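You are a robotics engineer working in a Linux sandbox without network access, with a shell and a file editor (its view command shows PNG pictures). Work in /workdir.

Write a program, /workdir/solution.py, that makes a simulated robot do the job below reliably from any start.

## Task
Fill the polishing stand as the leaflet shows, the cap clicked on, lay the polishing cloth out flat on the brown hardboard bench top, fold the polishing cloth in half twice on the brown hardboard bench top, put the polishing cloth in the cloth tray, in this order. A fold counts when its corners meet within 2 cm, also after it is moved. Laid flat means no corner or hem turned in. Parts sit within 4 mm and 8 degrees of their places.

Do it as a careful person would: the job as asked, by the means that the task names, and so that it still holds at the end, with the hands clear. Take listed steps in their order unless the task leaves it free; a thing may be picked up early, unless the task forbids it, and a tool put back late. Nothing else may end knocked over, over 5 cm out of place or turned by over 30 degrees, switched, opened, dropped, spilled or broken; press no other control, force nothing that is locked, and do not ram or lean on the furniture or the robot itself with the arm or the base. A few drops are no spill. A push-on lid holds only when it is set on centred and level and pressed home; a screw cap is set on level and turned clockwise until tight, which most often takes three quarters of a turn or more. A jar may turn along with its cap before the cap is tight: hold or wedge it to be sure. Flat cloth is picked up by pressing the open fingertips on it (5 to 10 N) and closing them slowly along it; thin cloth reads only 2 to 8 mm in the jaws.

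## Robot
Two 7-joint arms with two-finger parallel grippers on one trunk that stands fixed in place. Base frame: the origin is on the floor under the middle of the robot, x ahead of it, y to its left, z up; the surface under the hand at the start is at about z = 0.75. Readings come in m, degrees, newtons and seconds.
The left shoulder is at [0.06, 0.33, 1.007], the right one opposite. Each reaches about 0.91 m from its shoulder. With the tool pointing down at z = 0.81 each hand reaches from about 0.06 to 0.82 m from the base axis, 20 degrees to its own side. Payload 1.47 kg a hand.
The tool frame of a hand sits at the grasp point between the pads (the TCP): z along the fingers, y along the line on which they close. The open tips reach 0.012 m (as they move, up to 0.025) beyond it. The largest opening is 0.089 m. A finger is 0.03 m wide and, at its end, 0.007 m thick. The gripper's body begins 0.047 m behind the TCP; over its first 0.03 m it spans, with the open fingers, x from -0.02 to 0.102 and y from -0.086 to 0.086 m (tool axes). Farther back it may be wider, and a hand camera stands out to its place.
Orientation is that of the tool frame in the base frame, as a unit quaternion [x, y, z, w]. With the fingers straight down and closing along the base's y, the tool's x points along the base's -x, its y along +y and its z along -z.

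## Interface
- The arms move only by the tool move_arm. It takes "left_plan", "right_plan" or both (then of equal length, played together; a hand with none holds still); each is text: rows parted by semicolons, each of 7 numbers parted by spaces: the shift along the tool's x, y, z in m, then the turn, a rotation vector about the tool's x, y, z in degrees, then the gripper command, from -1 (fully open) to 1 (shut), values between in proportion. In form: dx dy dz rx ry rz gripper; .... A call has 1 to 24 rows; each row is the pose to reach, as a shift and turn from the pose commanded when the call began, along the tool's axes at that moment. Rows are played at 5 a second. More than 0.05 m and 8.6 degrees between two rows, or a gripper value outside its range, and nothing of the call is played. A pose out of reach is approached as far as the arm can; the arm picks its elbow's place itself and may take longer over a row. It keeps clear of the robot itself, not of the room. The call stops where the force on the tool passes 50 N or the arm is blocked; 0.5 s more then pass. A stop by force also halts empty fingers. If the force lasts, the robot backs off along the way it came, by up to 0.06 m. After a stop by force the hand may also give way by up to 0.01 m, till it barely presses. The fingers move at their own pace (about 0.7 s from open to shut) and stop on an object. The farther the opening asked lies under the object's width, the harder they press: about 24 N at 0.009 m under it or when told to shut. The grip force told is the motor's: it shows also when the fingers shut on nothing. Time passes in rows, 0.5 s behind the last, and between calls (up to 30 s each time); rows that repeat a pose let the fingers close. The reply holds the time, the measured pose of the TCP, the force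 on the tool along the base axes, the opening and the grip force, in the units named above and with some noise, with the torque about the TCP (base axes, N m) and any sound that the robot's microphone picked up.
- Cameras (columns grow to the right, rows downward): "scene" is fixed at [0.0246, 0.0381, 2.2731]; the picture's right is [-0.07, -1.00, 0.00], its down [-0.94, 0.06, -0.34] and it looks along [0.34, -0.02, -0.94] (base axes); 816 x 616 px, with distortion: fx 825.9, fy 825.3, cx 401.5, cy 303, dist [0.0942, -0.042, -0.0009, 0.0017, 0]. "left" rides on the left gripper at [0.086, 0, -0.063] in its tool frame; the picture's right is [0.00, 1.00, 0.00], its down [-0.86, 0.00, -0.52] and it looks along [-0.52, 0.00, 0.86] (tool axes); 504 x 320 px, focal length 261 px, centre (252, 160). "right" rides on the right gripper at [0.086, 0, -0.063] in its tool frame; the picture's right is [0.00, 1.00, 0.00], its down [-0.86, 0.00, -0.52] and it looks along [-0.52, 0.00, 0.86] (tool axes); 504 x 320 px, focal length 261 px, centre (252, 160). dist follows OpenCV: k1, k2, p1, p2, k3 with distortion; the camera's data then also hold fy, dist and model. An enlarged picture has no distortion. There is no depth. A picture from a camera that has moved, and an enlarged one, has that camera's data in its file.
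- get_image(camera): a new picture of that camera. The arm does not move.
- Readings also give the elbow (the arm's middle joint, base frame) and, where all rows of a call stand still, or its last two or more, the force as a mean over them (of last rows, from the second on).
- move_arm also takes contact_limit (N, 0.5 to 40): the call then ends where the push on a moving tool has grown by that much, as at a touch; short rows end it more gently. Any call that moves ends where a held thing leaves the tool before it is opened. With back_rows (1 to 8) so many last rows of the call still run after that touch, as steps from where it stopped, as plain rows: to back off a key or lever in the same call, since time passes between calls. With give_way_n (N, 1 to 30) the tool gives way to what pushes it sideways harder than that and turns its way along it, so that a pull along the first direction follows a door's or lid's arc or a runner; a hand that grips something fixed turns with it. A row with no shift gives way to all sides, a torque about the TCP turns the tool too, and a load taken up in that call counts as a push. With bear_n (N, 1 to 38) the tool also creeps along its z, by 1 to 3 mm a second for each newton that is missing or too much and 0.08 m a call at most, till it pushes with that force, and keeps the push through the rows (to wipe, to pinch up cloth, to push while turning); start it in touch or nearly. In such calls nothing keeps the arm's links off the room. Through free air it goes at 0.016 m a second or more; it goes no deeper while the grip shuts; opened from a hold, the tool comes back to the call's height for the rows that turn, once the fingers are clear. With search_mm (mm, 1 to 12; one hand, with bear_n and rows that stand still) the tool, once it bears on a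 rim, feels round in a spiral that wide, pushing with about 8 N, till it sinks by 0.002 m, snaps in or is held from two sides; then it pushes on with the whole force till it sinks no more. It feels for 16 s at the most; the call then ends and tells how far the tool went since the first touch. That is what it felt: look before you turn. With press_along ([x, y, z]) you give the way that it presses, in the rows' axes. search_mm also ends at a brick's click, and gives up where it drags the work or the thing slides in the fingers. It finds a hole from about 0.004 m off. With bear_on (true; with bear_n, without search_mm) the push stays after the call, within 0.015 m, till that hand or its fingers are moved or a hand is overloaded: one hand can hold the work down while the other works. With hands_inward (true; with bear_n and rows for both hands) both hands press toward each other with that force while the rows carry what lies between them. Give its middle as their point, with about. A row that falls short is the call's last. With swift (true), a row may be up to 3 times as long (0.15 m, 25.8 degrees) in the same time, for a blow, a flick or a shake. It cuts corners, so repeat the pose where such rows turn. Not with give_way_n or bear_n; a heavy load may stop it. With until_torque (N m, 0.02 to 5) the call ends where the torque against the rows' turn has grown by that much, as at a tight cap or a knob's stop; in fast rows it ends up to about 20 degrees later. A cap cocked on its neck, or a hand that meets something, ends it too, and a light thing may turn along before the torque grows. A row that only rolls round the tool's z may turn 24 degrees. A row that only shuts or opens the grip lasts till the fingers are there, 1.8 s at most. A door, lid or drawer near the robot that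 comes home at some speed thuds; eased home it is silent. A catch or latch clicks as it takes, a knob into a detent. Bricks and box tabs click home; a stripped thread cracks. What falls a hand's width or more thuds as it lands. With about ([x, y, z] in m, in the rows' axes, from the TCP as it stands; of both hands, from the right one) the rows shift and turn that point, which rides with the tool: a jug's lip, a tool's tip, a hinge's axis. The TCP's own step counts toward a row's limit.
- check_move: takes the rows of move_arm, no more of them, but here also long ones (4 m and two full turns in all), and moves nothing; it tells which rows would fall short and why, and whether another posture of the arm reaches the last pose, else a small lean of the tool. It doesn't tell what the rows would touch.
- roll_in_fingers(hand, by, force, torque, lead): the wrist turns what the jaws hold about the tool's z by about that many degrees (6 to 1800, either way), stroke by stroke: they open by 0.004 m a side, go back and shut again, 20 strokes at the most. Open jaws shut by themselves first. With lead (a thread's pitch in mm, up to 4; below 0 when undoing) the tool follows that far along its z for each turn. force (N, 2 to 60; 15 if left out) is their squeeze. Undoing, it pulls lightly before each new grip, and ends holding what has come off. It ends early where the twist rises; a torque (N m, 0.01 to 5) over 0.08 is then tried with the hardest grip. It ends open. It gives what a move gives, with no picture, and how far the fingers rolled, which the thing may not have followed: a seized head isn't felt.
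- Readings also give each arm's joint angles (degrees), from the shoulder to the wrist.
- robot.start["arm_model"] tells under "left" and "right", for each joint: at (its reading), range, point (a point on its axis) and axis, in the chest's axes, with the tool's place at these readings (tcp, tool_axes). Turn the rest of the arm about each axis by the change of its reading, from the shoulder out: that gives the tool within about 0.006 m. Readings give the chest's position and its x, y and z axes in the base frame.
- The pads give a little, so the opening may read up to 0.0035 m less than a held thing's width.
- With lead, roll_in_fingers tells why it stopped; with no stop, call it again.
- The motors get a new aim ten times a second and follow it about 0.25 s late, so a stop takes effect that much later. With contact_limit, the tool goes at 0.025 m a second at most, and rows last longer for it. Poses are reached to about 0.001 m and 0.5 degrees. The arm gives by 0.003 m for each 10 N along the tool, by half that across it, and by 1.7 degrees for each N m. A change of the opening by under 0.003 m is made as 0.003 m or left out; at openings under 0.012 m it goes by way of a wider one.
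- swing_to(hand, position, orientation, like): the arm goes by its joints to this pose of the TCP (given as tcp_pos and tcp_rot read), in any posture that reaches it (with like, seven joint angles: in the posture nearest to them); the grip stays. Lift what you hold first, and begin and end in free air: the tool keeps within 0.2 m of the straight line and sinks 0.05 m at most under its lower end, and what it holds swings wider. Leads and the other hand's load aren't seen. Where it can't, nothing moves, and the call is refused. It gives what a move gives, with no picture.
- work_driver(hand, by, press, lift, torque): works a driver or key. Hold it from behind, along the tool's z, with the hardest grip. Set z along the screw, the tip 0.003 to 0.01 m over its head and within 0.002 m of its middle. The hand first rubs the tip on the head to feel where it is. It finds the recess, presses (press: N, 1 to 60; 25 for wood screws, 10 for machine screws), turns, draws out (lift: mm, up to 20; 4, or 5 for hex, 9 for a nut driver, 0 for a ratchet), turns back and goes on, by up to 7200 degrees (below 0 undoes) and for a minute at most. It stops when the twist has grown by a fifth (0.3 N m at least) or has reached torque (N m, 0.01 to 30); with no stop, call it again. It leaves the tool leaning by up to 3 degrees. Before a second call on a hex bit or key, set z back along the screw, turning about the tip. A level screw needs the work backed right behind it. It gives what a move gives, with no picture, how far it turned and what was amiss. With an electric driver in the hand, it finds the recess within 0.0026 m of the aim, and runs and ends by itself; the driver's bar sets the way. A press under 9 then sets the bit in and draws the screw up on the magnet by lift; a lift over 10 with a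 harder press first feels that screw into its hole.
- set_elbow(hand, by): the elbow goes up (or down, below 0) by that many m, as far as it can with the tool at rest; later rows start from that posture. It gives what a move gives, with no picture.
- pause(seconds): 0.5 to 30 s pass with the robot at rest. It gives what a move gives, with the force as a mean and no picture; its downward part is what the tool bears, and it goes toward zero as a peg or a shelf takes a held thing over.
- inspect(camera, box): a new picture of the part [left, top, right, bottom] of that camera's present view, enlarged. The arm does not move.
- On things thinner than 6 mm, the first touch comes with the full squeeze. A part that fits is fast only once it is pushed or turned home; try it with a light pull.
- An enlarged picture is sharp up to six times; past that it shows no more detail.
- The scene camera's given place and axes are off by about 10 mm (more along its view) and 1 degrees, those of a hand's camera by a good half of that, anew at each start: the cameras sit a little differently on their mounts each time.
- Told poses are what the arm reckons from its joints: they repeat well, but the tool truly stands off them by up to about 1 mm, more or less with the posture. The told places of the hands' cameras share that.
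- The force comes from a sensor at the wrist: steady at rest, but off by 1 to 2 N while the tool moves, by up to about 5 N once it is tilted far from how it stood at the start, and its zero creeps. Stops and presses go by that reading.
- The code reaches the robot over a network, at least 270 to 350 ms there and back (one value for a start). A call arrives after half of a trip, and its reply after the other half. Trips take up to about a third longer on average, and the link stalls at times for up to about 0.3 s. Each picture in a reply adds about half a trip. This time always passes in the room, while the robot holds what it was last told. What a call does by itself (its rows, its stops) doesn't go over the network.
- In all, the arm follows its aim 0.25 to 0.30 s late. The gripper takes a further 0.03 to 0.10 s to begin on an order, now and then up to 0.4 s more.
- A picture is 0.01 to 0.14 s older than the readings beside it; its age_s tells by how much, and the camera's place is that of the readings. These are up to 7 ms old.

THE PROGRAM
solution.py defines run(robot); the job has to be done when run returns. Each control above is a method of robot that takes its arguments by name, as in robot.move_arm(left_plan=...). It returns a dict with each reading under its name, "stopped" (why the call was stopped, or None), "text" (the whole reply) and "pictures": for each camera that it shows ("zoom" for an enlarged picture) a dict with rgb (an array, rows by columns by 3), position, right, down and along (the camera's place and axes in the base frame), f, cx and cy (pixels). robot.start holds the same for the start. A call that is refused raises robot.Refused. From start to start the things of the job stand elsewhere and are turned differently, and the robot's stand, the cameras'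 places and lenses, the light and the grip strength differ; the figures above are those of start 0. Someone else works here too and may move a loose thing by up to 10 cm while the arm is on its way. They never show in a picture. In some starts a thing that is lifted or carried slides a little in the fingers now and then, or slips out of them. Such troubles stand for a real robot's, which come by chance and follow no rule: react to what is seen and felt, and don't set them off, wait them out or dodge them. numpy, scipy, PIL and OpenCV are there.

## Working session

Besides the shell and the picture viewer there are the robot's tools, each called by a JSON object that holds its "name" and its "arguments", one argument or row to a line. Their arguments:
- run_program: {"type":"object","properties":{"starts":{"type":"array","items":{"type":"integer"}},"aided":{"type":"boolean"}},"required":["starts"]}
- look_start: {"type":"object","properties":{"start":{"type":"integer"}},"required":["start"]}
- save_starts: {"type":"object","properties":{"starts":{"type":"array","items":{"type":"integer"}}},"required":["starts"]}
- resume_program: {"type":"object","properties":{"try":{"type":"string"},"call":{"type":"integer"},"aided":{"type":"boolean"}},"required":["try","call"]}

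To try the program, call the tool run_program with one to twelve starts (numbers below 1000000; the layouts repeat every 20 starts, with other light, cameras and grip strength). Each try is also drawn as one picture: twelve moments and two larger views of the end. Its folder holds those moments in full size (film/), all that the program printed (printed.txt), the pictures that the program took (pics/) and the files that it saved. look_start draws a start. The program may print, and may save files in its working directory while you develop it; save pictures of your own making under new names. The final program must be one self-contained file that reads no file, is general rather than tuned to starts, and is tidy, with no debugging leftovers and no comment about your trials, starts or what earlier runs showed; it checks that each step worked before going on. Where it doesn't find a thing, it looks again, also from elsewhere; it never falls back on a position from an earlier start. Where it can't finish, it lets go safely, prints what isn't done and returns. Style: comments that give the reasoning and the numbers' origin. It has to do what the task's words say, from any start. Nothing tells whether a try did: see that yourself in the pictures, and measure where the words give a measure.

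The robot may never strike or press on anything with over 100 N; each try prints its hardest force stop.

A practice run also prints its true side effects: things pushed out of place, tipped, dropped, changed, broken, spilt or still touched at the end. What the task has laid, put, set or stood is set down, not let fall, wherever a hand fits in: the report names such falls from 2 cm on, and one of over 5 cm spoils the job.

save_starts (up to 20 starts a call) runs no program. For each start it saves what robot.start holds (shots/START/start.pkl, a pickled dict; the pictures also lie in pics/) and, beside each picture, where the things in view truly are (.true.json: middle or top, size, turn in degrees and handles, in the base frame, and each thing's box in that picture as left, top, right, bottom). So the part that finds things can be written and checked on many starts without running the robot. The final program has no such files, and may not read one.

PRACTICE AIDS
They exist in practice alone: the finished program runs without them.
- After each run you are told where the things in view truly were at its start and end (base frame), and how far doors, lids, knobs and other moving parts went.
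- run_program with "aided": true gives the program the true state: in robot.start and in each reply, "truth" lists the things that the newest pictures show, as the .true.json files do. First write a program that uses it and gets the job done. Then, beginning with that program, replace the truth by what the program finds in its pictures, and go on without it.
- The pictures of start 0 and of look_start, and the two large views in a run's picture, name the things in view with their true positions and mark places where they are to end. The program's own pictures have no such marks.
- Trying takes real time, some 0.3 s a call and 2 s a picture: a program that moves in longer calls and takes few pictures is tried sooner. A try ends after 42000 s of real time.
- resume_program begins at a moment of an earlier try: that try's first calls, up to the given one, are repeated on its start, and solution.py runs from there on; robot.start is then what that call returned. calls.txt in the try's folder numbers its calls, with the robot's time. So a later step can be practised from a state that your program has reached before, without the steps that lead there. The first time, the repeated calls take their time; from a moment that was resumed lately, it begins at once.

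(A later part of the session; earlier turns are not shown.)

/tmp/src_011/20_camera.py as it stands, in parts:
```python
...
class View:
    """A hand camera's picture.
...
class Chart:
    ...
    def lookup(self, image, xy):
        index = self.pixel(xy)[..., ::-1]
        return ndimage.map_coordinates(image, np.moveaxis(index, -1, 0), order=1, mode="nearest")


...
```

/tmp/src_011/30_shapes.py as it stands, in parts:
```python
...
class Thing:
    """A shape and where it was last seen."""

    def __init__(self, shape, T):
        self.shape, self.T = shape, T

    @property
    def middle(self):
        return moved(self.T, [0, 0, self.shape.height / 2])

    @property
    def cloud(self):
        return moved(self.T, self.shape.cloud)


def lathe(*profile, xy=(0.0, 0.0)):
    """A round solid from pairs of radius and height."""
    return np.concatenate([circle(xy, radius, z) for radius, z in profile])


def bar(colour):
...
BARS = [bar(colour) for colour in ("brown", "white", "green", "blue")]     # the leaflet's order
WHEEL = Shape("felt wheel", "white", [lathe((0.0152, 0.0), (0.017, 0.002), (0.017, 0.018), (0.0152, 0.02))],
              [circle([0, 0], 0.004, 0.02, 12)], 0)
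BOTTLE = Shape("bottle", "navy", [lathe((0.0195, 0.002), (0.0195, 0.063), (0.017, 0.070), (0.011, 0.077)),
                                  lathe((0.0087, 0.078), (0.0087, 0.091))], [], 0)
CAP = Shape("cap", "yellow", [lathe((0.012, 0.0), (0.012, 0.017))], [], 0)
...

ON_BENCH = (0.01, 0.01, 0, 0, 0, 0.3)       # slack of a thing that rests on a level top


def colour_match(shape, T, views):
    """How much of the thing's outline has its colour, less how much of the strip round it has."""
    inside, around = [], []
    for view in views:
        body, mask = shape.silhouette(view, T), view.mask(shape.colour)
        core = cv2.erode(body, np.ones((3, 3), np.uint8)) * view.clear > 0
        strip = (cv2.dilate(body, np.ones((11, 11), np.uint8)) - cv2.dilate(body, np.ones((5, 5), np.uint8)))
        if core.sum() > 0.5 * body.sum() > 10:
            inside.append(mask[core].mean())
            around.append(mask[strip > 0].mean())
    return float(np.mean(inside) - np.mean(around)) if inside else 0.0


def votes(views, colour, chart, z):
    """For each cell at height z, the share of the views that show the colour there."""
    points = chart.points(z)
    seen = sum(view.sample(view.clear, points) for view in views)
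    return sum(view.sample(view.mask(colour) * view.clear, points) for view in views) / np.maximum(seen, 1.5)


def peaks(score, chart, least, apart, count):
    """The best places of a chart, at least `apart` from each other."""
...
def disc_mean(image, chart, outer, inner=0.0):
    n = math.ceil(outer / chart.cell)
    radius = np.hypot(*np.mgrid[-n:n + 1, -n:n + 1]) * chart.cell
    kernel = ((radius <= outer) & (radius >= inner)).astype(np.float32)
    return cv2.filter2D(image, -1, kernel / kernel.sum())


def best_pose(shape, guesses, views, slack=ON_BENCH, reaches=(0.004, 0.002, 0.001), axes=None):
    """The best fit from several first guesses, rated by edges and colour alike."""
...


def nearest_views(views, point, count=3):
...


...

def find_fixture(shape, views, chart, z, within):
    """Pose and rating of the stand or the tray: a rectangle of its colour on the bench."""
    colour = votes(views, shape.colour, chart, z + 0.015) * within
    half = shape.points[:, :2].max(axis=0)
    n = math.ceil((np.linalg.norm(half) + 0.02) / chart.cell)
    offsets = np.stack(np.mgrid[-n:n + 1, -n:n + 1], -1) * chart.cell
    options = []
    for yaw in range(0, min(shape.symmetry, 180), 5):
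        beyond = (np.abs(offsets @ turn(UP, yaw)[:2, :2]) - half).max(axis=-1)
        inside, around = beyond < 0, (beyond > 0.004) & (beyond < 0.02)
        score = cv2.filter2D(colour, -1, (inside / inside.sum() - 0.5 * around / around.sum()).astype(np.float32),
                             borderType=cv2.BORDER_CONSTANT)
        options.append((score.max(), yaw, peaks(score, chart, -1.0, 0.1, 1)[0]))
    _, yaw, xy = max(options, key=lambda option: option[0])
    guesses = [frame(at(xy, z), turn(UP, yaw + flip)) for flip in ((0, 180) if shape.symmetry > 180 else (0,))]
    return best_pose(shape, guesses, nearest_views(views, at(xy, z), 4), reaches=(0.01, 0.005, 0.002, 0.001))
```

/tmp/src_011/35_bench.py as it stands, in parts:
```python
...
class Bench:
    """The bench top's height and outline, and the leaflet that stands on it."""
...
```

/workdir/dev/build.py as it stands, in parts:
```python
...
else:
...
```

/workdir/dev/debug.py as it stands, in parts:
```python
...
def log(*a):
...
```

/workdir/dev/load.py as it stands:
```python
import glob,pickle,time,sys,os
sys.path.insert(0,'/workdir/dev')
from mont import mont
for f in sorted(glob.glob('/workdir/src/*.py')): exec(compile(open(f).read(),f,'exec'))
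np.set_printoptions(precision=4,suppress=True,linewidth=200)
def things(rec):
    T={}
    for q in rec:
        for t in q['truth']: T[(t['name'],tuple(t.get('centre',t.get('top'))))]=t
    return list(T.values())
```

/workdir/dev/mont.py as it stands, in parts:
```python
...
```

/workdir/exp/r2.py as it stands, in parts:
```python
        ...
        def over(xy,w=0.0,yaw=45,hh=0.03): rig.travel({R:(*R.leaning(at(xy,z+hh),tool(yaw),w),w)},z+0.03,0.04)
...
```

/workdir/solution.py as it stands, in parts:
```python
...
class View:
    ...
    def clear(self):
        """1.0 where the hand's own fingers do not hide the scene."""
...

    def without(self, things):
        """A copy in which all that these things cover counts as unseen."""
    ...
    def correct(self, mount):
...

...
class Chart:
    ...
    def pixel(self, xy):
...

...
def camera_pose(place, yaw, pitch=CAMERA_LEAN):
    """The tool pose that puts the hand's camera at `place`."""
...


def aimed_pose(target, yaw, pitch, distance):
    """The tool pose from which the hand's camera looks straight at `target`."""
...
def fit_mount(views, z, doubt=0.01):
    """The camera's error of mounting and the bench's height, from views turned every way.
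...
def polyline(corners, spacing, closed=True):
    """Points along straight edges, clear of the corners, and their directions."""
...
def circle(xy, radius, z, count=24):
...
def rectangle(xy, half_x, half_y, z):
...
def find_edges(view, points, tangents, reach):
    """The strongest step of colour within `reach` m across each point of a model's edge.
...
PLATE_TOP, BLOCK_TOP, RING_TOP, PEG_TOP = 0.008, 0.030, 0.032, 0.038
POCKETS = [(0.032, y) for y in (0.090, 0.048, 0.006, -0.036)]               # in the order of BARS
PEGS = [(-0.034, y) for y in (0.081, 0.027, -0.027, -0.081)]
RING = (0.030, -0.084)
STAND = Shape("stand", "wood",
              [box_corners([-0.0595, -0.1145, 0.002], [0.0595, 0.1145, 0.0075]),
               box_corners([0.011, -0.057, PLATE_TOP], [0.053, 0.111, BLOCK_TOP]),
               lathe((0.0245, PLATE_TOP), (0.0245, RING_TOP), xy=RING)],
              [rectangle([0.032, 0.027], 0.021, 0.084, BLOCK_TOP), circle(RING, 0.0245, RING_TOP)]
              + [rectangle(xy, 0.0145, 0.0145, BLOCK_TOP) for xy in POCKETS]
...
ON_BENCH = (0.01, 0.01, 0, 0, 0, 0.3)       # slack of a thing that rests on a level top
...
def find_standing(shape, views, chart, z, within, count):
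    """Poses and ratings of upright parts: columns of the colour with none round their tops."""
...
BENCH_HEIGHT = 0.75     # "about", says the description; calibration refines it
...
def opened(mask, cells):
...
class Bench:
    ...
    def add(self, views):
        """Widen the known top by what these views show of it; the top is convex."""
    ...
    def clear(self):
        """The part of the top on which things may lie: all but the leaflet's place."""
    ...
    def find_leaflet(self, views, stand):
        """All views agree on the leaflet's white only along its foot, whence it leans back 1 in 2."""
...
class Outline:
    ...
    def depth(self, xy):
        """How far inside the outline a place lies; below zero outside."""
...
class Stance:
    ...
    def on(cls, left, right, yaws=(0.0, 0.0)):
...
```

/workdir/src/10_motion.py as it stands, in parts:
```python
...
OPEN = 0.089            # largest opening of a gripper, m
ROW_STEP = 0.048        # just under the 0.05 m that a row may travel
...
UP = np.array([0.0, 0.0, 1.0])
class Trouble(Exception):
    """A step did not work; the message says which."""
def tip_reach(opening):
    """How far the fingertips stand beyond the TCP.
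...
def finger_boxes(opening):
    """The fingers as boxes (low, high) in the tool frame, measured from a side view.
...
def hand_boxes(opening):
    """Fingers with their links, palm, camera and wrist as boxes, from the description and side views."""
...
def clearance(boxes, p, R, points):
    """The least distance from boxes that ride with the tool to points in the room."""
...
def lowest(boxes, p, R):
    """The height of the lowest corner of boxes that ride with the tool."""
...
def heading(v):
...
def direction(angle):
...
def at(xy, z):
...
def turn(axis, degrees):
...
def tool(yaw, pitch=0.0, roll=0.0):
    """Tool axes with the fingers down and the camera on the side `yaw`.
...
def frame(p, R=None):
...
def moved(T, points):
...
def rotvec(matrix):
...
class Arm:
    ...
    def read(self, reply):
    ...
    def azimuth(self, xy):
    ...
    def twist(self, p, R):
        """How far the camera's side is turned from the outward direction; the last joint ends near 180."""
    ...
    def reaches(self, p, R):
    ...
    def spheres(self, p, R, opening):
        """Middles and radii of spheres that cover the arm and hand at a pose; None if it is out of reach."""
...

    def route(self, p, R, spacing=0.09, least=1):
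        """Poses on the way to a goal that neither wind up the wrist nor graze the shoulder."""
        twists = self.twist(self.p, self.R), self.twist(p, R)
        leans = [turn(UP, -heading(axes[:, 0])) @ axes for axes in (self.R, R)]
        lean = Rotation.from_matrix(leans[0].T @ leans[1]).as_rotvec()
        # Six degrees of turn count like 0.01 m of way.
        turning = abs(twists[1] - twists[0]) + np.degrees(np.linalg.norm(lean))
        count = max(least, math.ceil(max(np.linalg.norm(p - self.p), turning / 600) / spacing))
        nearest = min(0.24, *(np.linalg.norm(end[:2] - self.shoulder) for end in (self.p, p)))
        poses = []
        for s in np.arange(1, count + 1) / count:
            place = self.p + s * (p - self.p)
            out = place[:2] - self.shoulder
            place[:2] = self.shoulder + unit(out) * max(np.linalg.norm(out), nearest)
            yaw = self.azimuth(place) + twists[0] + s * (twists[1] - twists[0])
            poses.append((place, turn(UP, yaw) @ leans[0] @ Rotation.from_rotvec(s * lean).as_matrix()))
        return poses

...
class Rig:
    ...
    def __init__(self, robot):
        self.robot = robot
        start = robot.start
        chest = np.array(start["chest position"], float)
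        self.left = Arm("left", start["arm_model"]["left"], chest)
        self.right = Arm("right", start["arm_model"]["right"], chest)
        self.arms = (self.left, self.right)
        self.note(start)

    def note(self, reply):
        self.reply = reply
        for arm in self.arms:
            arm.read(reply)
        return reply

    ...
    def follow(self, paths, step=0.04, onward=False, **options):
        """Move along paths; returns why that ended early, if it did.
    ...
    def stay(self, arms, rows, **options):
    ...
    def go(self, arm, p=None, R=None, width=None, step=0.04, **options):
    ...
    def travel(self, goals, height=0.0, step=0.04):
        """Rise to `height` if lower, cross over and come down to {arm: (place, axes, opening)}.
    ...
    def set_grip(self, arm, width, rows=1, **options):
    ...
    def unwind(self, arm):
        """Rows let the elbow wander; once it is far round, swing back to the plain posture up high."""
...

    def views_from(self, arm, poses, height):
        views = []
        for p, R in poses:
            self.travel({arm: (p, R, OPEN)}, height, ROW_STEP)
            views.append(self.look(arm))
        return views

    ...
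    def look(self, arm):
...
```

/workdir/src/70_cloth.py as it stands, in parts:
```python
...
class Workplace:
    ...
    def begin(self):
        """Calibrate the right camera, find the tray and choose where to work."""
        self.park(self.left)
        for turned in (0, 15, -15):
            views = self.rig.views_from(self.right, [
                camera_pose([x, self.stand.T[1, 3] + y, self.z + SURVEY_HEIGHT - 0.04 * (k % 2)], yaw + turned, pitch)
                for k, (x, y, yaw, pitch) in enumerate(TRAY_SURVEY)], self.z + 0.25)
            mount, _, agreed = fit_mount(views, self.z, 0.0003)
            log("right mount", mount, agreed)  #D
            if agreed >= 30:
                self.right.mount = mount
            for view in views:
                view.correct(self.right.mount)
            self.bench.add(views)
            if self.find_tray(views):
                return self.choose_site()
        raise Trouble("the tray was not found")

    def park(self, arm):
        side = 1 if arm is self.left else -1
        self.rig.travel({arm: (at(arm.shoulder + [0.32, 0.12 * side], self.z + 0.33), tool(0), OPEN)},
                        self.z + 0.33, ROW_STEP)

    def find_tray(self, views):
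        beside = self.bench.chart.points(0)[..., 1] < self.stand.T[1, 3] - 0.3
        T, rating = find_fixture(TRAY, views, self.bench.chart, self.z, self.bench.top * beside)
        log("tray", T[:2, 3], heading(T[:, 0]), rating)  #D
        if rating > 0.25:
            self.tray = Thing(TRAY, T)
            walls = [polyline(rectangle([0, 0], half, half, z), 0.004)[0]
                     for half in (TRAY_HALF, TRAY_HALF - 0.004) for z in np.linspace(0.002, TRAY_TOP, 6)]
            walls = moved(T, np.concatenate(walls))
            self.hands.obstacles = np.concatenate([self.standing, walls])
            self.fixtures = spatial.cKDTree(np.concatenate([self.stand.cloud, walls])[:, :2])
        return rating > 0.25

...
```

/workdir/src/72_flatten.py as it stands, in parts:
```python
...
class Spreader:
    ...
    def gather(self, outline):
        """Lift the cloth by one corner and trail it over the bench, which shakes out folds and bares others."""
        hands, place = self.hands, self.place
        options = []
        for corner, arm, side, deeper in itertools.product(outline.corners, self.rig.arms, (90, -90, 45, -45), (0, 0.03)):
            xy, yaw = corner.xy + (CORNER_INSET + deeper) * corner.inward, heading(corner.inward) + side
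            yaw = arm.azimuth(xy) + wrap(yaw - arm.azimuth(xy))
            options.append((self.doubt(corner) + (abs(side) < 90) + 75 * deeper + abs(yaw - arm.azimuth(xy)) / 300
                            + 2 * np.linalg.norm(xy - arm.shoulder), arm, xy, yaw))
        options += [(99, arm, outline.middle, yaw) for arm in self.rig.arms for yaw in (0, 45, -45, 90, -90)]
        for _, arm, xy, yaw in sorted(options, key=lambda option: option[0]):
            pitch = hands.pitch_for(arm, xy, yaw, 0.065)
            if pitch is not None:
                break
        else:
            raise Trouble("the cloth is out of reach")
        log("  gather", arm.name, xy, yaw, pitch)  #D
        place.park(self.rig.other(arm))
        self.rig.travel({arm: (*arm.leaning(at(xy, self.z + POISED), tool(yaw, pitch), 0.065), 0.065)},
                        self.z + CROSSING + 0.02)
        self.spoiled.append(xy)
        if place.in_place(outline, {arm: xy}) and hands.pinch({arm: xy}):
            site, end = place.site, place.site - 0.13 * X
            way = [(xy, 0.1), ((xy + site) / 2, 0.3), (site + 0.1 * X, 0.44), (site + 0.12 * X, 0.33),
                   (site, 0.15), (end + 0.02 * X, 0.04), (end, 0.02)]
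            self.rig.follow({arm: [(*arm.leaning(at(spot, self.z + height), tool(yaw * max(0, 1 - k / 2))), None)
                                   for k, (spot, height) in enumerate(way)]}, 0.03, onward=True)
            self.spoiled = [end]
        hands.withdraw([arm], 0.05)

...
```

View /tmp/m.png

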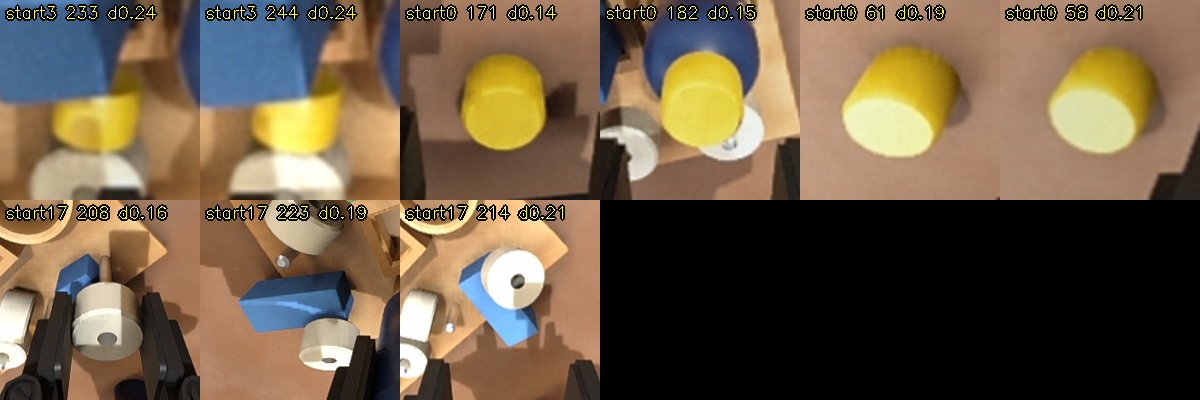

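```bash
cd /workdir && cp -r src /tmp/src_018pre && python3 - <<'E'
s=open('src/30_shapes.py').read()
s=s.replace('''    @property
    def cloud(self):
        return moved(self.T, self.shape.cloud)

''','''    @property
    def cloud(self):
        return moved(self.T, self.shape.cloud)

    @property
    def tilt(self):
        return math.degrees(math.acos(np.clip(self.T[2, 2], -1, 1)))

    @property
    def upended(self):
        """The pose that has foot and top changed over."""
        return self.T @ frame([0, 0, self.shape.height], turn([1, 0, 0], 180))

''')
s=s.replace('''ON_BENCH = (0.01, 0.01, 0, 0, 0, 0.3)       # slack of a thing that rests on a level top
''','''ON_BENCH = (0.01, 0.01, 0, 0, 0, 0.3)       # slack of a thing that rests on a level top
ANYHOW = (0.01, 0.01, 0.01, 0.3, 0.3, 0.3)  # and of one that has fallen on other things
''')
s=s.replace('''        if core.sum() > 0.5 * body.sum() > 10:
''','''        if core.sum() > min(0.5 * body.sum(), 4000) > 10:
''')
s=s.replace('''def find_fixture(''','''def fallen_poses(shape, middle, tilts):
    """First guesses for a part that lies or leans about a middle; only the bottle's ends differ."""
    return [frame(middle, turn(UP, yaw) @ turn([0, 1, 0], tilt)) @ frame([0, 0, -shape.height / 2])
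            for tilt in tilts for yaw in range(0, 180 if tilt == 90 and shape is not BOTTLE else 360,
                                               20 if tilt == 90 else 60 if tilt else 360)]


def find_fallen(shape, views, chart, z, within, count):
    """Poses and ratings of parts that lie on the bench or on other things: lone spots of the colour."""
    heights = min(shape.width, shape.height) / 2 + np.arange(0.002, 0.04, 0.007)
    reach = math.hypot(shape.width, shape.height) / 2
    scores = [disc_mean(level, chart, 0.4 * shape.width) - disc_mean(level, chart, reach + 0.008, reach)
              for level in (votes(views, shape.colour, chart, z + height) for height in heights)]
    found = []
    for xy in peaks(np.max(scores, axis=0) * within, chart, 0.3, reach, count):
        # A tall spot scores at several heights; its middle is at the middle one.
        column = np.array([chart.lookup(score, xy[None])[0] for score in scores])
        middle = at(xy, z + heights[column > 0.9 * column.max()].mean())
        found.append(best_pose(shape, fallen_poses(shape, middle, (90, 25)), nearest_views(views, middle, 4), ANYHOW))
    return found


def find_fixture(''')
open('src/30_shapes.py','w').write(s)
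E
cat > /tmp/v2.py <<'E'
exec(open('/workdir/dev/load.py').read())
def views_of(run,lo,hi):
    R=pickle.load(open('/workdir/runs/%s/rec.pkl'%run,'rb')); Q=[q for q in R if lo<=q['n']<=hi and q['arm']=='left' and q['w']>0.085]
    return [View(q['pic'],R[-1]['mount'] if R[-1]['arm']=='left' else [x for x in R if x['arm']=='left'][-1]['mount'],q['w'],q['bench']) for q in Q],Q
for run,lo,hi,shape in(('009_start9',33,55,BARS[0]),('008_start17',98,122,BARS[3]),('008_start17',225,260,WHEEL),('008_start3',228,250,CAP)):
    V,Q=views_of(run,lo,hi); b=Bench(); t=time.time()
    print(run,[q['n'] for q in Q]); 
    if len(V)<3: continue
    for T,r in find_fallen(shape,V[:7],b.chart,0.75,1.0,3):
        th=Thing(shape,T); print('  %.2f'%r,th.middle,'tilt %.0f heading %.0f'%(th.tilt,heading(T[:,2])))
    print('  truth',[(t['name'],t['centre'],t['yaw'],t['tilt']) for t in things(Q) if t.get('tilt',0)>15][:3],'%.1fs'%(time.time()-t))
E
python3 /tmp/v2.py
```

```text
009_start9 [35, 37, 39, 41, 43, 45, 47]
  0.80 [0.4743 0.4131 0.7623] tilt 91 heading 30
  0.00 [0.8196 0.5195 0.7893] tilt 89 heading 91
  0.00 [0.85   0.598  0.7643] tilt 90 heading 0
  truth [('compound bar', [0.476, 0.414, 0.762], -62.0, 90)] 1.6s
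008_start17 [100, 102, 104, 106, 108, 110, 112, 114, 116, 118, 120, 122]
  0.55 [0.6395 0.337  0.7875] tilt 16 heading 61
  0.35 [0.9118 0.2878 0.7637] tilt 22 heading 180
  0.25 [0.865  0.2757 0.8203] tilt 54 heading -12
  truth [] 1.9s
008_start17 []
008_start3 []
```

```bash
cd /workdir && python3 - <<'E'
s=open('src/10_motion.py').read()
s=s.replace('''        self.arms = (self.left, self.right)
        self.note(start)

    def note(self, reply):
        self.reply = reply
''','''        self.arms = (self.left, self.right)
        self.snaps = 0                     # how often something has been heard to snap home
        self.note(start)

    def note(self, reply):
        self.reply = reply
        self.snaps += bool(re.search("snap|click", str(reply.get("heard"))))
''')
s=s.replace('''    def views_from(self, arm, poses, height):''','''    def park(self, arm):
        """Hold a hand high up before its shoulder, out of the other's way."""
        p = at(arm.shoulder * [1, 1.35] + [0.32, 0.0], 1.08)
        if self.travel({arm: (p, tool(0), OPEN)}, p[2], ROW_STEP):
            self.swing(arm, p, tool(0))

    def views_from(self, arm, poses, height):''')
s=s.replace('''    def route(self, p, R, spacing=0.09, least=1):''','''    def passes(self, p, R, points):
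        """Whether a pose is in reach with the arm's links clear of some points."""
        if not self.reaches(p, R):
            return False
        links = self.spheres(p, R, OPEN)[:24]
        return (spatial.distance.cdist(links[:, :3], points[::7]) - links[:, 3:]).min() > 0.015

    def route(self, p, R, spacing=0.09, least=1):''')
open('src/10_motion.py','w').write(s)
s=open('src/70_cloth.py').read()
i=s.index('    def park(self, arm):'); j=s.index('    def find_tray')
s=s[:i]+s[j:]
s=s.replace('self.park(self.left)','self.rig.park(self.left)')
open('src/70_cloth.py','w').write(s)
s=open('src/72_flatten.py').read()
s=s.replace('place.park(self.rig.other(arm))','self.rig.park(self.rig.other(arm))')
open('src/72_flatten.py','w').write(s)
E
git -C /workdir status 2>/dev/null | head -1
cat > src/40_kit.py <<'E'
# ----------------------------------------------------------------------------
# The stand and its parts as the left hand's camera sees them
# ----------------------------------------------------------------------------

# Camera x, y, yaw and pitch for looking over the left arm's side of the bench. The
# yaws are spread widely, which is what shows up an error in the camera's mounting.
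SURVEY = [(0.42, 0.10, -60, 25), (0.50, 0.20, -95, 10), (0.56, 0.20, -15, 38), (0.47, 0.38, 0, 27),
          (0.54, 0.58, 25, 38), (0.50, 0.62, 95, 10), (0.40, 0.70, 65, 28)]
SURVEY_HEIGHT = 0.42    # keeps the whole hand above the leaflet, which is 0.265 m tall
HOVER = 0.15            # the TCP over the bench when looking at a part: the tips clear the capped bottle
CAP_SEAT = 0.0775       # the cap's foot over the bottle's when it is home
LEAFLET = list(zip(BARS, POCKETS)) + [(WHEEL, xy) for xy in PEGS] + [(BOTTLE, RING), (CAP, RING)]
BOTTLE_SLOT, CAP_SLOT = 8, 9
SURE = 0.45             # a part that is where its model is rates over 0.6, a wrong pose under 0.35


class Kit:
    """The stand and its parts as last seen. `placed` holds those that are home, by their slot in LEAFLET."""

    def __init__(self, rig, bench):
        self.rig, self.arm, self.bench = rig, rig.left, bench
        self.stand = None
        self.loose, self.placed = [], {}
        self.cloth = np.zeros((0, 3))

    @property
    def z(self):
        return self.bench.z

    @property
    def wanted(self):
        return [slot for slot in range(len(LEAFLET)) if slot not in self.placed]

    @property
    def parts(self):
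        return self.loose + list(self.placed.values())

    def seat(self, slot):
        """The pose in which a part is to end."""
        if slot == CAP_SLOT:
            return self.placed[BOTTLE_SLOT].T @ frame([0, 0, CAP_SEAT])
        return self.stand.T @ frame(at(LEAFLET[slot][1], PLATE_TOP))

    def stands(self, thing):
        """Whether a part stands on the bench the right way up."""
        return thing.tilt < 1 and abs(thing.T[2, 3] - self.z) < 0.001

    def obstacles(self, near, *without):
        """Points on all that the hand must not touch; if a place is given, those within 0.3 m of it."""
        things = [thing.cloud for thing in [self.stand] + self.parts if thing not in without]
        points = np.concatenate(things + [self.cloth, self.bench.leaflet])
        return points if near is None else points[np.linalg.norm((points - near)[:, :2], axis=1) < 0.3]

    # The whole side of the bench

    def view_from(self, poses):
        return self.rig.views_from(self.arm, poses, self.z + HOVER + 0.01)

    def overview(self, turned):
        return self.view_from([camera_pose([x, y, self.z + SURVEY_HEIGHT], yaw + turned, pitch)
                               for x, y, yaw, pitch in SURVEY])

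    def close_views(self):
        middle = self.stand.T[:3, 3] + [-0.01, 0, 0.02]
        return self.view_from([aimed_pose(middle, *how) for how in ((90, 0, 0.25), (0, 35, 0.25), (-90, 0, 0.25))])

    def calibrate(self, views):
        mount, z, agreed = fit_mount(views, BENCH_HEIGHT)
        log("calibrate", mount, z, agreed)  #D
        if agreed >= 30:
            self.arm.mount, self.bench.z = mount, z
        for view in views:
            view.correct(self.arm.mount)

    def begin(self):
        """Calibrate the camera, measure the stand closely and find the parts."""
        self.rig.swing(self.arm, *camera_pose([*SURVEY[0][:2], self.z + SURVEY_HEIGHT], *SURVEY[0][2:]))
        for turned in (0, 15, -15):
            views = self.overview(turned)
            self.calibrate(views)
            if self.find_stand(views):
                break
        else:
            raise Trouble("the stand was not found")
        views += self.close_views()
        self.calibrate(views)
        self.find_stand(views)
        self.bench.add(views)
        self.bench.find_leaflet(views, self.stand)
        self.find_parts(views)

    def survey(self, turned):
        """Look at everything anew, after something was not as expected."""
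        views = self.overview(turned)
        self.find_stand(views)
        self.find_parts(views + self.check_stand())

    def find_stand(self, views):
        T, rating = find_fixture(STAND, [view.without(self.placed.values()) for view in views],
                                 self.bench.chart, self.z, 1.0)
        log("stand", T[:3, 3], heading(T[:, 0]), rating)  #D
        if rating > 0.3:
            self.stand = self.stand or Thing(STAND, T)
            self.move_stand(T)
        return rating > 0.3

    def move_stand(self, T):
        for thing in self.placed.values():
            thing.T = T @ np.linalg.inv(self.stand.T) @ thing.T
        self.stand.T = T

    def check_stand(self):
        """Look the stand over from three sides, and strike out the parts that are not in their seats."""
        views = self.close_views()
        self.find_stand(views)
        for slot, thing in sorted(self.placed.items()):
            home = slot != CAP_SLOT or BOTTLE_SLOT in self.placed
            if home:
                rating = self.refit(thing, views, (0.003, 0.003, 0.002, 0, 0, 0.1), thing.shape is BOTTLE)
                off = np.linalg.norm(thing.T[:3, 3] - self.seat(slot)[:3, 3])
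                log("  check", slot, "%.2f off %.1f" % (rating, 1000 * off))  #D
                # A pocket or peg leaves a part 2 mm of play; the rest allows for the measurement.
                home = rating > 0.2 and off < 0.007
            if not home:
                log("  NOT HOME", slot)  #D
                del self.placed[slot]
        return views

    def find_parts(self, views):
        """List the parts that are still loose; where two explain one spot, the better fit wins."""
        chart, shapes = self.bench.chart, [LEAFLET[slot][0] for slot in self.wanted]
        beside = cv2.fillConvexPoly(self.bench.clear.copy(), chart.pixel(moved(
            self.stand.T, rectangle([0, 0], 0.065, 0.12, 0))).round().astype(np.int32), 0)
        self.loose = []
        self.choose([(rating, Thing(shape, T)) for shape in dict.fromkeys(shapes)
                     for T, rating in find_standing(shape, views, chart, self.z, beside, 10 if shape is CAP else 7)],
                    shapes, SURE)
        rest = [view.without(self.parts) for view in views]
        lacking = [shape for shape in dict.fromkeys(shapes)
                   if shapes.count(shape) > sum(thing.shape is shape for thing in self.loose)]
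        self.choose([(rating, Thing(shape, T)) for shape in lacking
                     for T, rating in find_fallen(shape, rest, chart, self.z, self.bench.clear, 5)
                     + find_standing(shape, rest, chart, self.z, beside, 3)], shapes, 0.2)
        # The cloth is an obstacle too: what looks yellow from most sides, level by level.
        levels = []
        for height in np.arange(0.002, 0.08, 0.006):
            yellow = opened((votes(views, "yellow", chart, self.z + height) > 0.7) * beside, 3)
            levels.append(chart.points(self.z + height + 0.003)[::2, ::2][yellow[::2, ::2] > 0])
        self.cloth = np.concatenate(levels)
        for thing in self.loose:
            if thing.shape in (CAP, WHEEL):
                self.cloth = self.cloth[np.linalg.norm((self.cloth - thing.middle)[:, :2], axis=1)
                                        > thing.shape.width / 2 + 0.003]

    def choose(self, found, shapes, least):
        for rating, thing in sorted(found, key=lambda entry: -entry[0]):
            overlaps = any(np.linalg.norm((thing.middle - other.middle)[:2])
                           < 0.4 * (thing.shape.width + other.shape.width) for other in self.loose)
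            surplus = sum(other.shape is thing.shape for other in self.loose) >= shapes.count(thing.shape)
            if rating > least and not (overlaps or surplus):
                self.loose.append(thing)
                log("  found", thing.shape.name, thing.middle, "%.2f tilt %.0f" % (rating, thing.tilt))  #D

    # Single parts

    def screened(self, view, thing, see_through=False):
        """The view without the parts that stand before the thing."""
        distance = np.linalg.norm(thing.middle - view.place)
        before = [other for other in self.parts if other is not thing
                  and np.linalg.norm(other.middle - view.place) < distance]
        return view.without([other for other in before if not (see_through and other.shape is CAP)])

    def refit(self, thing, views, slack=ON_BENCH, see_through=False):
        """Fit the thing anew near where it was; returns how sure that is."""
        guesses = [frame([x, y, 0]) @ thing.T for x, y in ((0, 0), (0.004, 0), (-0.004, 0), (0, 0.004), (0, -0.004))]
        if thing.shape.symmetry:
            guesses += [thing.T @ frame([0, 0, 0], turn(UP, yaw)) for yaw in (-20, 20)]
        slack = np.array(slack) * [1, 1, 1, 1, 1, bool(thing.shape.symmetry) or thing.tilt > 1]
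        T, rating = best_pose(thing.shape, guesses, [self.screened(view, thing, see_through) for view in views], slack)
        log("  refit", thing.shape.name, "%.2f" % rating, T[:3, 3], (T[:3, 3] - thing.T[:3, 3]) * 1000)  #D
        if rating > 0.4:
            thing.T = T
        return rating

    def examine(self, thing):
        """Find out from close by, and from three sides, how a fallen part lies; False if it is not there."""
        points = self.obstacles(None, thing)
        poses = [aimed_pose(thing.middle, self.arm.azimuth(thing.middle) + aside, pitch, 0.24)
                 for aside, pitch in ((-80, 5), (0, 30), (80, 5))]
        views = [self.screened(view, thing) for view in self.view_from(
            [(p, R) for p, R in poses if self.arm.reaches(p, R) and clearance(hand_boxes(OPEN), p, R, points) > 0.015])]
        if not views:
            return False
        T, rating = best_pose(thing.shape, [thing.T], views, ANYHOW)
        if rating < 0.7:
            other, better = best_pose(thing.shape, fallen_poses(thing.shape, thing.middle, (90, 45, 15, 0)), views, ANYHOW)
            T, rating = (other, better) if better > rating + 0.03 else (T, rating)
        thing.T = T
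        log("  examined", thing.shape.name, thing.middle, "%.2f tilt %.0f" % (rating, thing.tilt))  #D
        if thing.tilt < 8 and abs(T[2, 3] - self.z) < 0.004:
            thing.T = frame(at(T[:3, 3], self.z), turn(UP, heading(T[:, 0])))
        return rating > 0.35

    def gapes(self, cap, view):
        """Whether a cap shows its hollow: a ring of edge inside its top, which is otherwise plain."""
        points, tangents = polyline(moved(cap.T, circle([0, 0], 0.009, CAP.height)), 0.002)
        strength = find_edges(view, points, tangents, 0.0008)[2]
        log("  gapes", np.percentile(strength, [25, 50, 75]))  #D
        return np.median(strength) > 25

    def sight_seat(self, view, slot):
        """Measure the stand again, as feeling for a seat may have pushed it; for the cap, the bottle."""
        base = self.placed[BOTTLE_SLOT] if slot == CAP_SLOT else self.stand
        view = view if slot == CAP_SLOT else view.without(self.placed.values())
        guesses = [frame([x, y, 0]) @ base.T for x, y in ((0, 0), (0.004, 0), (-0.004, 0), (0, 0.004), (0, -0.004))]
        T, rating = best_pose(base.shape, guesses, [view], (0.002, 0.002, 0, 0, 0, 0.01), (0.003, 0.0015, 0.001))
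        log("  base %.2f" % rating, (T[:3, 3] - base.T[:3, 3]) * 1000, heading(T[:, 0]))  #D
        if rating > 0.3 and slot == CAP_SLOT:
            base.T = T
        elif rating > 0.3:
            self.move_stand(T)
E
cat > src/42_fill.py <<'E'
# ----------------------------------------------------------------------------
# Filling the stand
# ----------------------------------------------------------------------------

# Height of the fingertips over a part's foot: low on the part, yet clear of the
# pocket's or the ring's rim when it is set down.
GRIP_HEIGHT = {**dict.fromkeys(BARS, 0.030), WHEEL: 0.004, BOTTLE: 0.033, CAP: 0.004}
# How far a part goes down from the first touch of its seat.
DEPTH = {**dict.fromkeys(BARS, BLOCK_TOP - PLATE_TOP), WHEEL: PEG_TOP - PLATE_TOP,
         BOTTLE: RING_TOP - PLATE_TOP, CAP: BOTTLE.height - CAP_SEAT}
RELEASE = 0.009         # how much wider than a part the fingers open to let it go
PITCHES = (60, 45, 30, 15, 0, -15, -30, -45)     # beyond these the wrist or the camera comes too low
SLID = (0.0001, 0.0005, 0.003, 0, 0.01, 0)       # slack of a carried part in the tool's axes: it may slide down


class Grasp:
    """The tool's pose in a part's frame, the opening to come down with, and the room that leaves."""

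    def __init__(self, T, opening, room=0.0):
        self.T, self.opening, self.room = T, opening, room


class Filler:
    """The left hand's work on the parts. A part's `hold` is its pose in the tool frame."""

    def __init__(self, kit):
        self.kit, self.rig, self.arm, self.z = kit, kit.rig, kit.arm, kit.z

    def fill(self):
        kit = self.kit
        for setbacks in range(12):
            for _ in range(30):
                if not kit.wanted or not self.step():
                    break
            if not kit.wanted:
                kit.check_stand()
            if not kit.wanted:
                return
            self.rise()
            kit.survey(15 * (setbacks % 3 - 1))
        raise Trouble("the %s is not in its place" % LEAFLET[kit.wanted[0]][0].name)

    def step(self):
        """Stand up a fallen part that can be got at, or else put one in its place; False if that fails."""
        kit = self.kit
        self.rig.unwind(self.arm)
        fallen = [thing for thing in kit.loose if not kit.stands(thing)]
        ready = [(thing, slot) for slot in kit.wanted for thing in kit.loose
                 if thing.shape is LEAFLET[slot][0] and kit.stands(thing)
                 and (slot != CAP_SLOT or BOTTLE_SLOT in kit.placed)]
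        for thing in fallen:
            grasp = self.righting_grasp(thing)[0]
            if grasp and (grasp.room > 0.001 or not ready):
                log("== right", thing.shape.name, self.rig.reply["clock"])  #D
                return self.stand_up(thing)
        for thing, slot in ready:
            if self.plain_grasp(thing):
                log("==", thing.shape.name, slot, self.rig.reply["clock"])  #D
                return self.place(thing, slot)
        return False

    def rise(self):
        self.rig.go(self.arm, at(self.arm.p, max(self.z + HOVER, self.arm.p[2] + 0.02)), step=0.015)

    def holds(self, shape):
        return abs(self.arm.width + 0.0005 - shape.width) < 0.004

    # Choosing a grasp

    def roomiest(self, thing, options):
        """Of (cost, pose in the part's frame, opening), the one in reach with the most room for its cost."""
        points, best, chosen = self.kit.obstacles(thing.middle, thing), -1.0, None
        for cost, grasp, opening in sorted(options, key=lambda option: option[0]):
            if 0.012 - cost <= best:
                break
            p, R = (thing.T @ grasp)[:3, 3], (thing.T @ grasp)[:3, :3]
            room = min(0.012, clearance(hand_boxes(opening) + finger_boxes(thing.shape.width)[:4], p, R, points))
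            # Touching something at all is worse than any cost.
            merit = room - cost - 0.02 * (room < 0.001)
            if merit > best and self.arm.passes(p, R, points) and self.arm.reaches(at(p, self.z + HOVER), R):
                best, chosen = merit, Grasp(grasp, opening, room)
        return chosen

    def plain_grasp(self, thing):
        """For a part that stands: square and central, unless reach or neighbours call for a lean, shift or rise."""
        shape, options = thing.shape, []
        for yaw, pitch in itertools.product(range(0, 360, shape.symmetry or 15), (0, 15, -15, 30)):
            R = tool(yaw, pitch)
            tip = UP * (GRIP_HEIGHT[shape] + 0.01 + 0.016 * abs(math.sin(math.radians(pitch)))) + 0.01 * R[:, 2]
            for shift, rise, play in itertools.product((0, 0.007, -0.007), (0, 0.012) if shape.height > 0.05 else (0,),
                                                       (0.020, 0.012)):
                cost = 2e-4 * abs(pitch) + 0.4 * abs(shift) + 0.2 * rise - 0.15 * play
                grasp = frame(tip - tip_reach(shape.width) * R[:, 2] + at(direction(yaw) * shift, rise), R)
                T = thing.T @ grasp
                options.append((cost + 2e-5 * abs(self.arm.twist(T[:3, 3], T[:3, :3])), grasp, shape.width + play))
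        return self.roomiest(thing, options)

    def righting_grasp(self, thing):
        """A grasp across a fallen part from which pitching the hand sets it upright, and the part's axes then.

        A cap that is upside down only gets as far as its side in one go.
        """
        shape, rests, options = thing.shape, {}, []
        boxes, tip = hand_boxes(shape.width), tip_reach(shape.width)
        spine = moved(thing.T, np.linspace([0, 0, 0.001], [0, 0, min(shape.height, 0.063) - 0.001], 20)) - thing.middle
        cloud = thing.cloud[::3] - thing.middle
        for T in [thing.T] if shape in (BOTTLE, CAP) else [thing.T, thing.upended]:
            tilt = Thing(shape, T).tilt
            level = tilt < 12 or tilt > 168
            yaws = heading(T[:, 0]) + np.arange(0, 360, shape.symmetry or 30) if level else heading(T[:, 2]) + np.array([0, 180])
            for yaw, pitch in itertools.product(yaws, PITCHES):
                R = tool(yaw, pitch)
                swing = math.degrees(math.atan2(T[:2, 2] @ direction(yaw), T[2, 2]))
                if tilt > 120 and shape is CAP:
                    swing = math.copysign(90, -pitch)
                if not PITCHES[-1] - 5 <= pitch + swing <= PITCHES[0] + 5:
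                    continue
                righted = turn(R[:, 1], swing)
                foot = (cloud @ righted[2]).min()
                for ahead, rise in itertools.product(np.arange(-0.032, 0.033, 0.004), np.arange(0, 0.025, 0.003)):
                    p = at(ahead * direction(yaw), rise) - (tip - 0.012) * R[:, 2]
                    local = (spine - p) @ R
                    covered = np.mean((np.abs(local[:, 0]) < 0.014) & (np.abs(local[:, 2] - tip + 0.018) < 0.017))
                    covered *= np.linalg.norm(spine[-1] - spine[0])
                    # The hand clears the bench before and after; the part may be let go 3 mm up.
                    if (covered > 0.006 and lowest(boxes, thing.middle + p, R) > self.z + 0.0015
                            and lowest(boxes, righted @ p, righted @ R) > foot - 0.002
                            and clearance(boxes[6:], p, R, cloud) > 0.002):
                        for play in (0.020, 0.012):
                            grasp = np.linalg.inv(thing.T) @ frame(thing.middle + p, R)
                            rests[id(grasp)] = righted @ thing.T[:3, :3]
                            options.append((-0.4 * min(covered, 0.02) - 0.15 * play + 5e-5 * abs(pitch + swing / 2 - 10)
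                                            + 0.1 * abs(local[:, 0].mean()), grasp, shape.width + play))
        grasp = self.roomiest(thing, options)
        return grasp, grasp and rests[id(grasp.T)]

    # Picking up

    def hover(self, thing):
        """Look at a part from above its grasp, and from the sides if in doubt; False if it is not there."""
        views, grasp = [], self.plain_grasp(thing)
        T = thing.T @ grasp.T
        p = at(T[:3, 3], self.z + HOVER)
        for aside in (0, 70, -70):
            R = turn(UP, aside) @ T[:3, :3]
            if self.arm.reaches(p, R):
                self.rig.travel({self.arm: (p, R, max(grasp.opening, 0.055))}, p[2])
                views.append(self.rig.look(self.arm))
                rating = self.kit.refit(thing, views)
                if rating > 0.65 or rating < 0.1:
                    break
        if rating > 0.4 and thing.shape is CAP and self.kit.gapes(thing, views[-1]):
            thing.T = thing.upended
        return rating > 0.4

    def take(self, thing, grasp):
        """Go down over a part and grip it; returns its hold, or None."""
        rig, arm, shape = self.rig, self.arm, thing.shape
        T = thing.T @ grasp.T
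        p, R = T[:3, 3], T[:3, :3]
        above = max(self.z + HOVER, self.z + 0.12 - lowest(hand_boxes(grasp.opening), at(p, 0), R))
        rig.travel({arm: (at(p, above), R, grasp.opening)}, above)
        # With the fingertips 12 mm over it, a last look: it may have been moved meanwhile.
        over = thing.cloud[:, 2].max() + 0.012 - lowest(finger_boxes(grasp.opening), p, R)
        stop = rig.go(arm, p + UP * over, R, step=0.01)
        slack = ON_BENCH if self.kit.stands(thing) else (0.002, 0.002, 0, 0, 0, 0.02)
        if not stop and self.kit.refit(thing, [rig.look(arm)], slack) > 0.3:
            T = thing.T @ grasp.T
            p, R = T[:3, 3], T[:3, :3]
            rig.follow({arm: [(at(p, arm.p[2]), R, None), (p, R, None)]}, 0.005, contact_limit=4)
            log("  down", (arm.p - p) * 1000)  #D
            if arm.p[2] < p[2] + 0.003:
                rig.set_grip(arm, 0.0, 2)
                log("  held %.4f" % arm.width, arm.force)  #D
                if self.holds(shape):
                    # The pads centre the part between them and turn a bar square to themselves.
                    hold = np.linalg.inv(arm.pose) @ thing.T
                    hold = frame([0, -moved(hold, [0, 0, shape.height / 2])[1], 0]) @ hold
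                    hold[:3, :3] = grasp.T[:3, :3].T
                    return hold
                rig.set_grip(arm, grasp.opening)
        self.rise()
        return None

    def measure_hold(self, shape, hold, view, slack):
        """Where a picture shows the part in the fingers; `slack` is in the tool's axes."""
        guesses = [view.tool @ frame([0, 0, slid]) @ hold for slid in ((0, 0.004, 0.008, 0.013) if slack[2] else (0,))]
        T, rating = best_pose(shape, guesses, [view], slack, axes=view.tool[:3, :3])
        seen = np.linalg.inv(view.tool) @ T
        log("  hold %.2f" % rating, (moved(seen, [0, 0, 0]) - hold[:3, 3]) * 1000, rotvec(seen[:3, :3] @ hold[:3, :3].T)[1])  #D
        return seen if rating > 0.4 else hold

    # Carrying and setting down

    def carry(self, thing, hold, goal):
        """Bring the held part to a pose; returns its hold there, or None if it is lost or does not get there."""
        for _ in range(3):
            T = goal @ np.linalg.inv(hold)
            stop = self.rig.follow({self.arm: self.low_way(thing, hold, T[:3, 3], T[:3, :3])}, 0.02)
            log("  carried", stop, self.arm.width, self.arm.p)  #D
            if not self.holds(thing.shape):
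                break
            if not stop:
                return hold
            hold = self.measure_hold(thing.shape, hold, self.rig.look(self.arm), SLID)
        return None

    def low_way(self, thing, hold, p, R):
        """The way for a held part, no higher over things than need be: should it slip, it falls little."""
        arm, points = self.arm, self.kit.obstacles(None, thing)
        held = moved(hold, thing.shape.points)
        boxes = hand_boxes(thing.shape.width) + [(held.min(axis=0), held.max(axis=0))]
        way = [(arm.p, arm.R)] + arm.route(p, R, 0.015)
        heights = []
        for place, axes in way:
            z = self.z + 0.014 - lowest(boxes, at(place, 0.0), axes)
            while z < self.z + 0.2 and clearance(boxes, at(place, z), axes, points) < 0.011:
                z += 0.004
            heights.append(z)
        heights[0], heights[-1] = max(heights[0], arm.p[2] + 0.012), max(heights[-1], p[2])
        # The arm follows late and cuts corners, so it rises two rows early, and by ramps.
        heights = ndimage.maximum_filter1d(heights, 5)
        steps = np.arange(len(way))
        heights = (heights - 0.012 * np.abs(steps - steps[:, None])).max(axis=1)
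        rows = [(at(place, z), axes, None) for (place, axes), z in zip(way, heights)]
        return rows[:1] + rows + [(p, R, None)]

    def free_pose(self, thing, hold, rest):
        """A pose for the held part on the open bench near the hand, with its axes `rest` turned as need be."""
        kit, arm, shape = self.kit, self.arm, thing.shape
        points = kit.obstacles(None, thing)
        spots = kit.bench.chart.points(0)[::10, ::10, :2][kit.bench.clear[::10, ::10] > 0]
        spots = spots[kit.bench.chart.lookup(kit.bench.inland, spots) > 0.05]
        room = spatial.cKDTree(points[:, :2]).query(spots)[0]
        cost = (np.linalg.norm(spots - arm.p[:2], axis=1) + 10 * np.maximum(0, 0.06 - room)
                + 3 * np.maximum(0, np.abs(np.linalg.norm(spots - arm.shoulder, axis=1) - 0.45) - 0.12))
        for xy, yaw in itertools.product(spots[np.argsort(cost)[:40]], sorted(range(-150, 181, 30), key=abs)):
            axes = turn(UP, yaw) @ rest
            pose = frame(at(xy - axes[:2, 2] * shape.height / 2, self.z - (shape.points @ axes[2]).min()), axes)
            T = pose @ np.linalg.inv(hold)
            p, R = T[:3, 3], T[:3, :3]
            if (clearance(hand_boxes(shape.width + 0.02), p, R, points) > 0.012
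                    and arm.passes(p, R, points) and arm.reaches(at(p, self.z + HOVER), R)):
                return pose
        raise Trouble("there is no room to set the %s down" % shape.name)

    def set_aside(self, thing, hold, rest):
        """Set the held part down on the open bench; False if it is lost on the way."""
        rig, arm = self.rig, self.arm
        pose = self.free_pose(thing, hold, rest)
        arrived = self.carry(thing, hold, frame(0.016 * UP) @ pose) is not None
        if self.holds(thing.shape):
            self.let_go(arm.p[2] - self.z if not arrived else 0.022, thing.shape.width + 2 * RELEASE)
        thing.T = pose
        return arrived

    def let_go(self, drop, opening):
        """Go down until the hand or its load touches, then open and rise."""
        self.rig.go(self.arm, self.arm.p - drop * UP, step=0.003, contact_limit=3)
        self.rig.set_grip(self.arm, opening, 2)
        self.rise()

    def stand_up(self, thing):
        """Grip a fallen part and set it down upright on the open bench."""
        if not self.kit.examine(thing):
            return False
        if self.kit.stands(thing):
            return True
        grasp, rest = self.righting_grasp(thing)
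        hold = self.take(thing, grasp) if grasp else None
        if hold is None:
            return False
        log("  righting room %.4f pitch %.0f" % (grasp.room, math.degrees(math.asin(-self.arm.R[2, 0]))))  #D
        # What is left of the tilt is too little to matter: the part rocks upright as it is let go.
        upright = abs(rest[2, 2]) > 0.7
        if upright and rest[2, 2] < 0:
            thing.T, hold = thing.upended, Thing(thing.shape, hold).upended
            rest = rest @ turn([1, 0, 0], 180)
        if upright:
            rest = turn(UP, heading(rest[:, 0]))
        return self.set_aside(thing, hold, rest)

    # Putting in

    def place(self, thing, slot):
        """Pick up a part that stands on the bench and put it in its slot."""
        if not self.hover(thing):
            return False
        if not self.kit.stands(thing):
            return True
        grasp = self.plain_grasp(thing)
        hold = self.take(thing, grasp) if grasp else None
        if hold is None:
            return False
        # One picture cannot tell a shift across the pads from one along them. While the
        # part stands on the bench only the first is open; later only sliding down is.
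        hold = self.measure_hold(thing.shape, hold, self.rig.look(self.arm), (0.002, 0.0005, 0, 0, 0, 0))
        snaps, axes = self.rig.snaps, thing.T[:3, :3]
        spin = self.best_release(thing, slot, hold)
        if spin is None or not self.insert(thing, slot, hold, spin):
            if self.holds(thing.shape):
                self.set_aside(thing, hold, axes)
            return False
        self.rig.set_grip(self.arm, thing.shape.width + RELEASE)
        self.rig.go(self.arm, at(self.arm.p, max(self.z + HOVER, self.arm.p[2] + 0.04)), step=0.015)
        thing.T = self.kit.seat(slot) @ spin
        if self.kit.refit(thing, [self.rig.look(self.arm)], (0.002, 0.002, 0.001, 0, 0, 0.1)) < 0.3:
            return False
        if slot == CAP_SLOT and not self.press_cap(thing, snaps):
            return False
        self.kit.loose.remove(thing)
        self.kit.placed[slot] = thing
        return True

    def best_release(self, thing, slot, hold):
        """The turn of the part in its seat that leaves the opened hand the most room; None if out of reach."""
        shape, seat = thing.shape, self.kit.seat(slot)
        points = self.kit.obstacles(seat[:3, 3], thing, self.kit.placed.get(BOTTLE_SLOT) if shape is CAP else None)
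        points = points[points[:, 2] > seat[2, 3] + 0.001]
        options = []
        for yaw in range(0, 360, shape.symmetry or 15):
            spin = frame([0, 0, 0], turn(UP, yaw))
            T = seat @ spin @ np.linalg.inv(hold)
            p, R = T[:3, 3], T[:3, :3]
            if self.arm.reaches(p, R) and self.arm.reaches(p + 0.05 * UP, R):
                room = clearance(hand_boxes(shape.width + RELEASE), p, R, points)
                options.append((min(room, 0.006) - 1e-5 * abs(self.arm.twist(p, R)), spin))
        return max(options, key=lambda option: option[0], default=(0, None))[1]

    def insert(self, thing, slot, hold, spin):
        """Carry the held part over its seat and lower it in; True once it bears at the seat's depth."""
        rig, arm, kit, shape = self.rig, self.arm, self.kit, thing.shape

        def pose(over):
            T = frame(UP * over) @ kit.seat(slot) @ spin @ np.linalg.inv(hold)
            return T[:3, 3], T[:3, :3]

        hold = self.carry(thing, hold, frame(UP * (DEPTH[shape] + 0.014)) @ kit.seat(slot) @ spin)
        for search in (4, 7, 10) if hold is not None else ():
            view = rig.look(arm)
            hold = self.measure_hold(shape, hold, view, SLID)
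            thing.T = view.tool @ hold
            kit.sight_seat(view.without([thing]), slot)
            rig.go(arm, *pose(DEPTH[shape] + 0.005), step=0.01)
            touched = rig.go(arm, *pose(-0.007), step=0.003, contact_limit=4)
            log("  inserted over %.4f" % (arm.p[2] - pose(0)[0][2]), arm.force, bool(touched))  #D
            if not touched and arm.force[2] < 1:
                # Nothing is there: the stand has been moved.
                return False
            if arm.p[2] - pose(0)[0][2] > 0.005 and self.holds(shape):
                # It stands on the rim: feel round for the way in. The cap needs up to 35 N.
                rig.stay([arm], 3, bear_n=36 if shape is CAP else 8, search_mm=search,
                         press_along=[float(x) for x in -arm.R[2]])
                log("  searched", rig.reply["stopped"], rig.reply.get("heard"), (arm.p - pose(0)[0]) * 1000, arm.force)  #D
            if not self.holds(shape) or arm.p[2] - pose(0)[0][2] < 0.005:
                return True
            rig.go(arm, *pose(DEPTH[shape] + 0.014), step=0.01)
        return False

    def press_cap(self, cap, snaps):
        """Press the cap home with the shut fingertips; `snaps` had been heard before it was set on."""
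        rig, arm = self.rig, self.arm
        top = moved(cap.T, [0, 0, CAP.height]) + UP * tip_reach(0)
        rig.go(arm, at(top, arm.p[2]), tool(heading(arm.R[:, 0])), 0.0)
        rig.go(arm, top + UP * 0.014, step=0.008)
        rig.go(arm, top - UP * 0.006, step=0.002, contact_limit=3)
        log("  cap touch", arm.tip[2] - self.z, arm.force)  #D
        for force in (15, 36, 38):
            if rig.snaps == snaps:
                rig.stay([arm], 6 if force < 38 else 15, bear_n=force)
        rig.stay([arm], 6, bear_n=5)
        proud = arm.tip[2] - self.kit.stand.T[2, 3] - PLATE_TOP - CAP_SEAT - CAP.height
        log("  cap snaps", rig.snaps - snaps, "proud %.1f" % (1000 * proud))  #D
        rig.go(arm, arm.p + UP * 0.04, step=0.015)
        # Had the click gone unheard, the cap's height would still tell a cocked one.
        return rig.snaps > snaps or proud < 0.002
E
python3 dev/build.py && python3 -c "import ast;ast.parse(open('/workdir/solution.py').read())"; grep -n "heard" runs/009_start0/calls.txt | head -3
```

```text
(no output)
```

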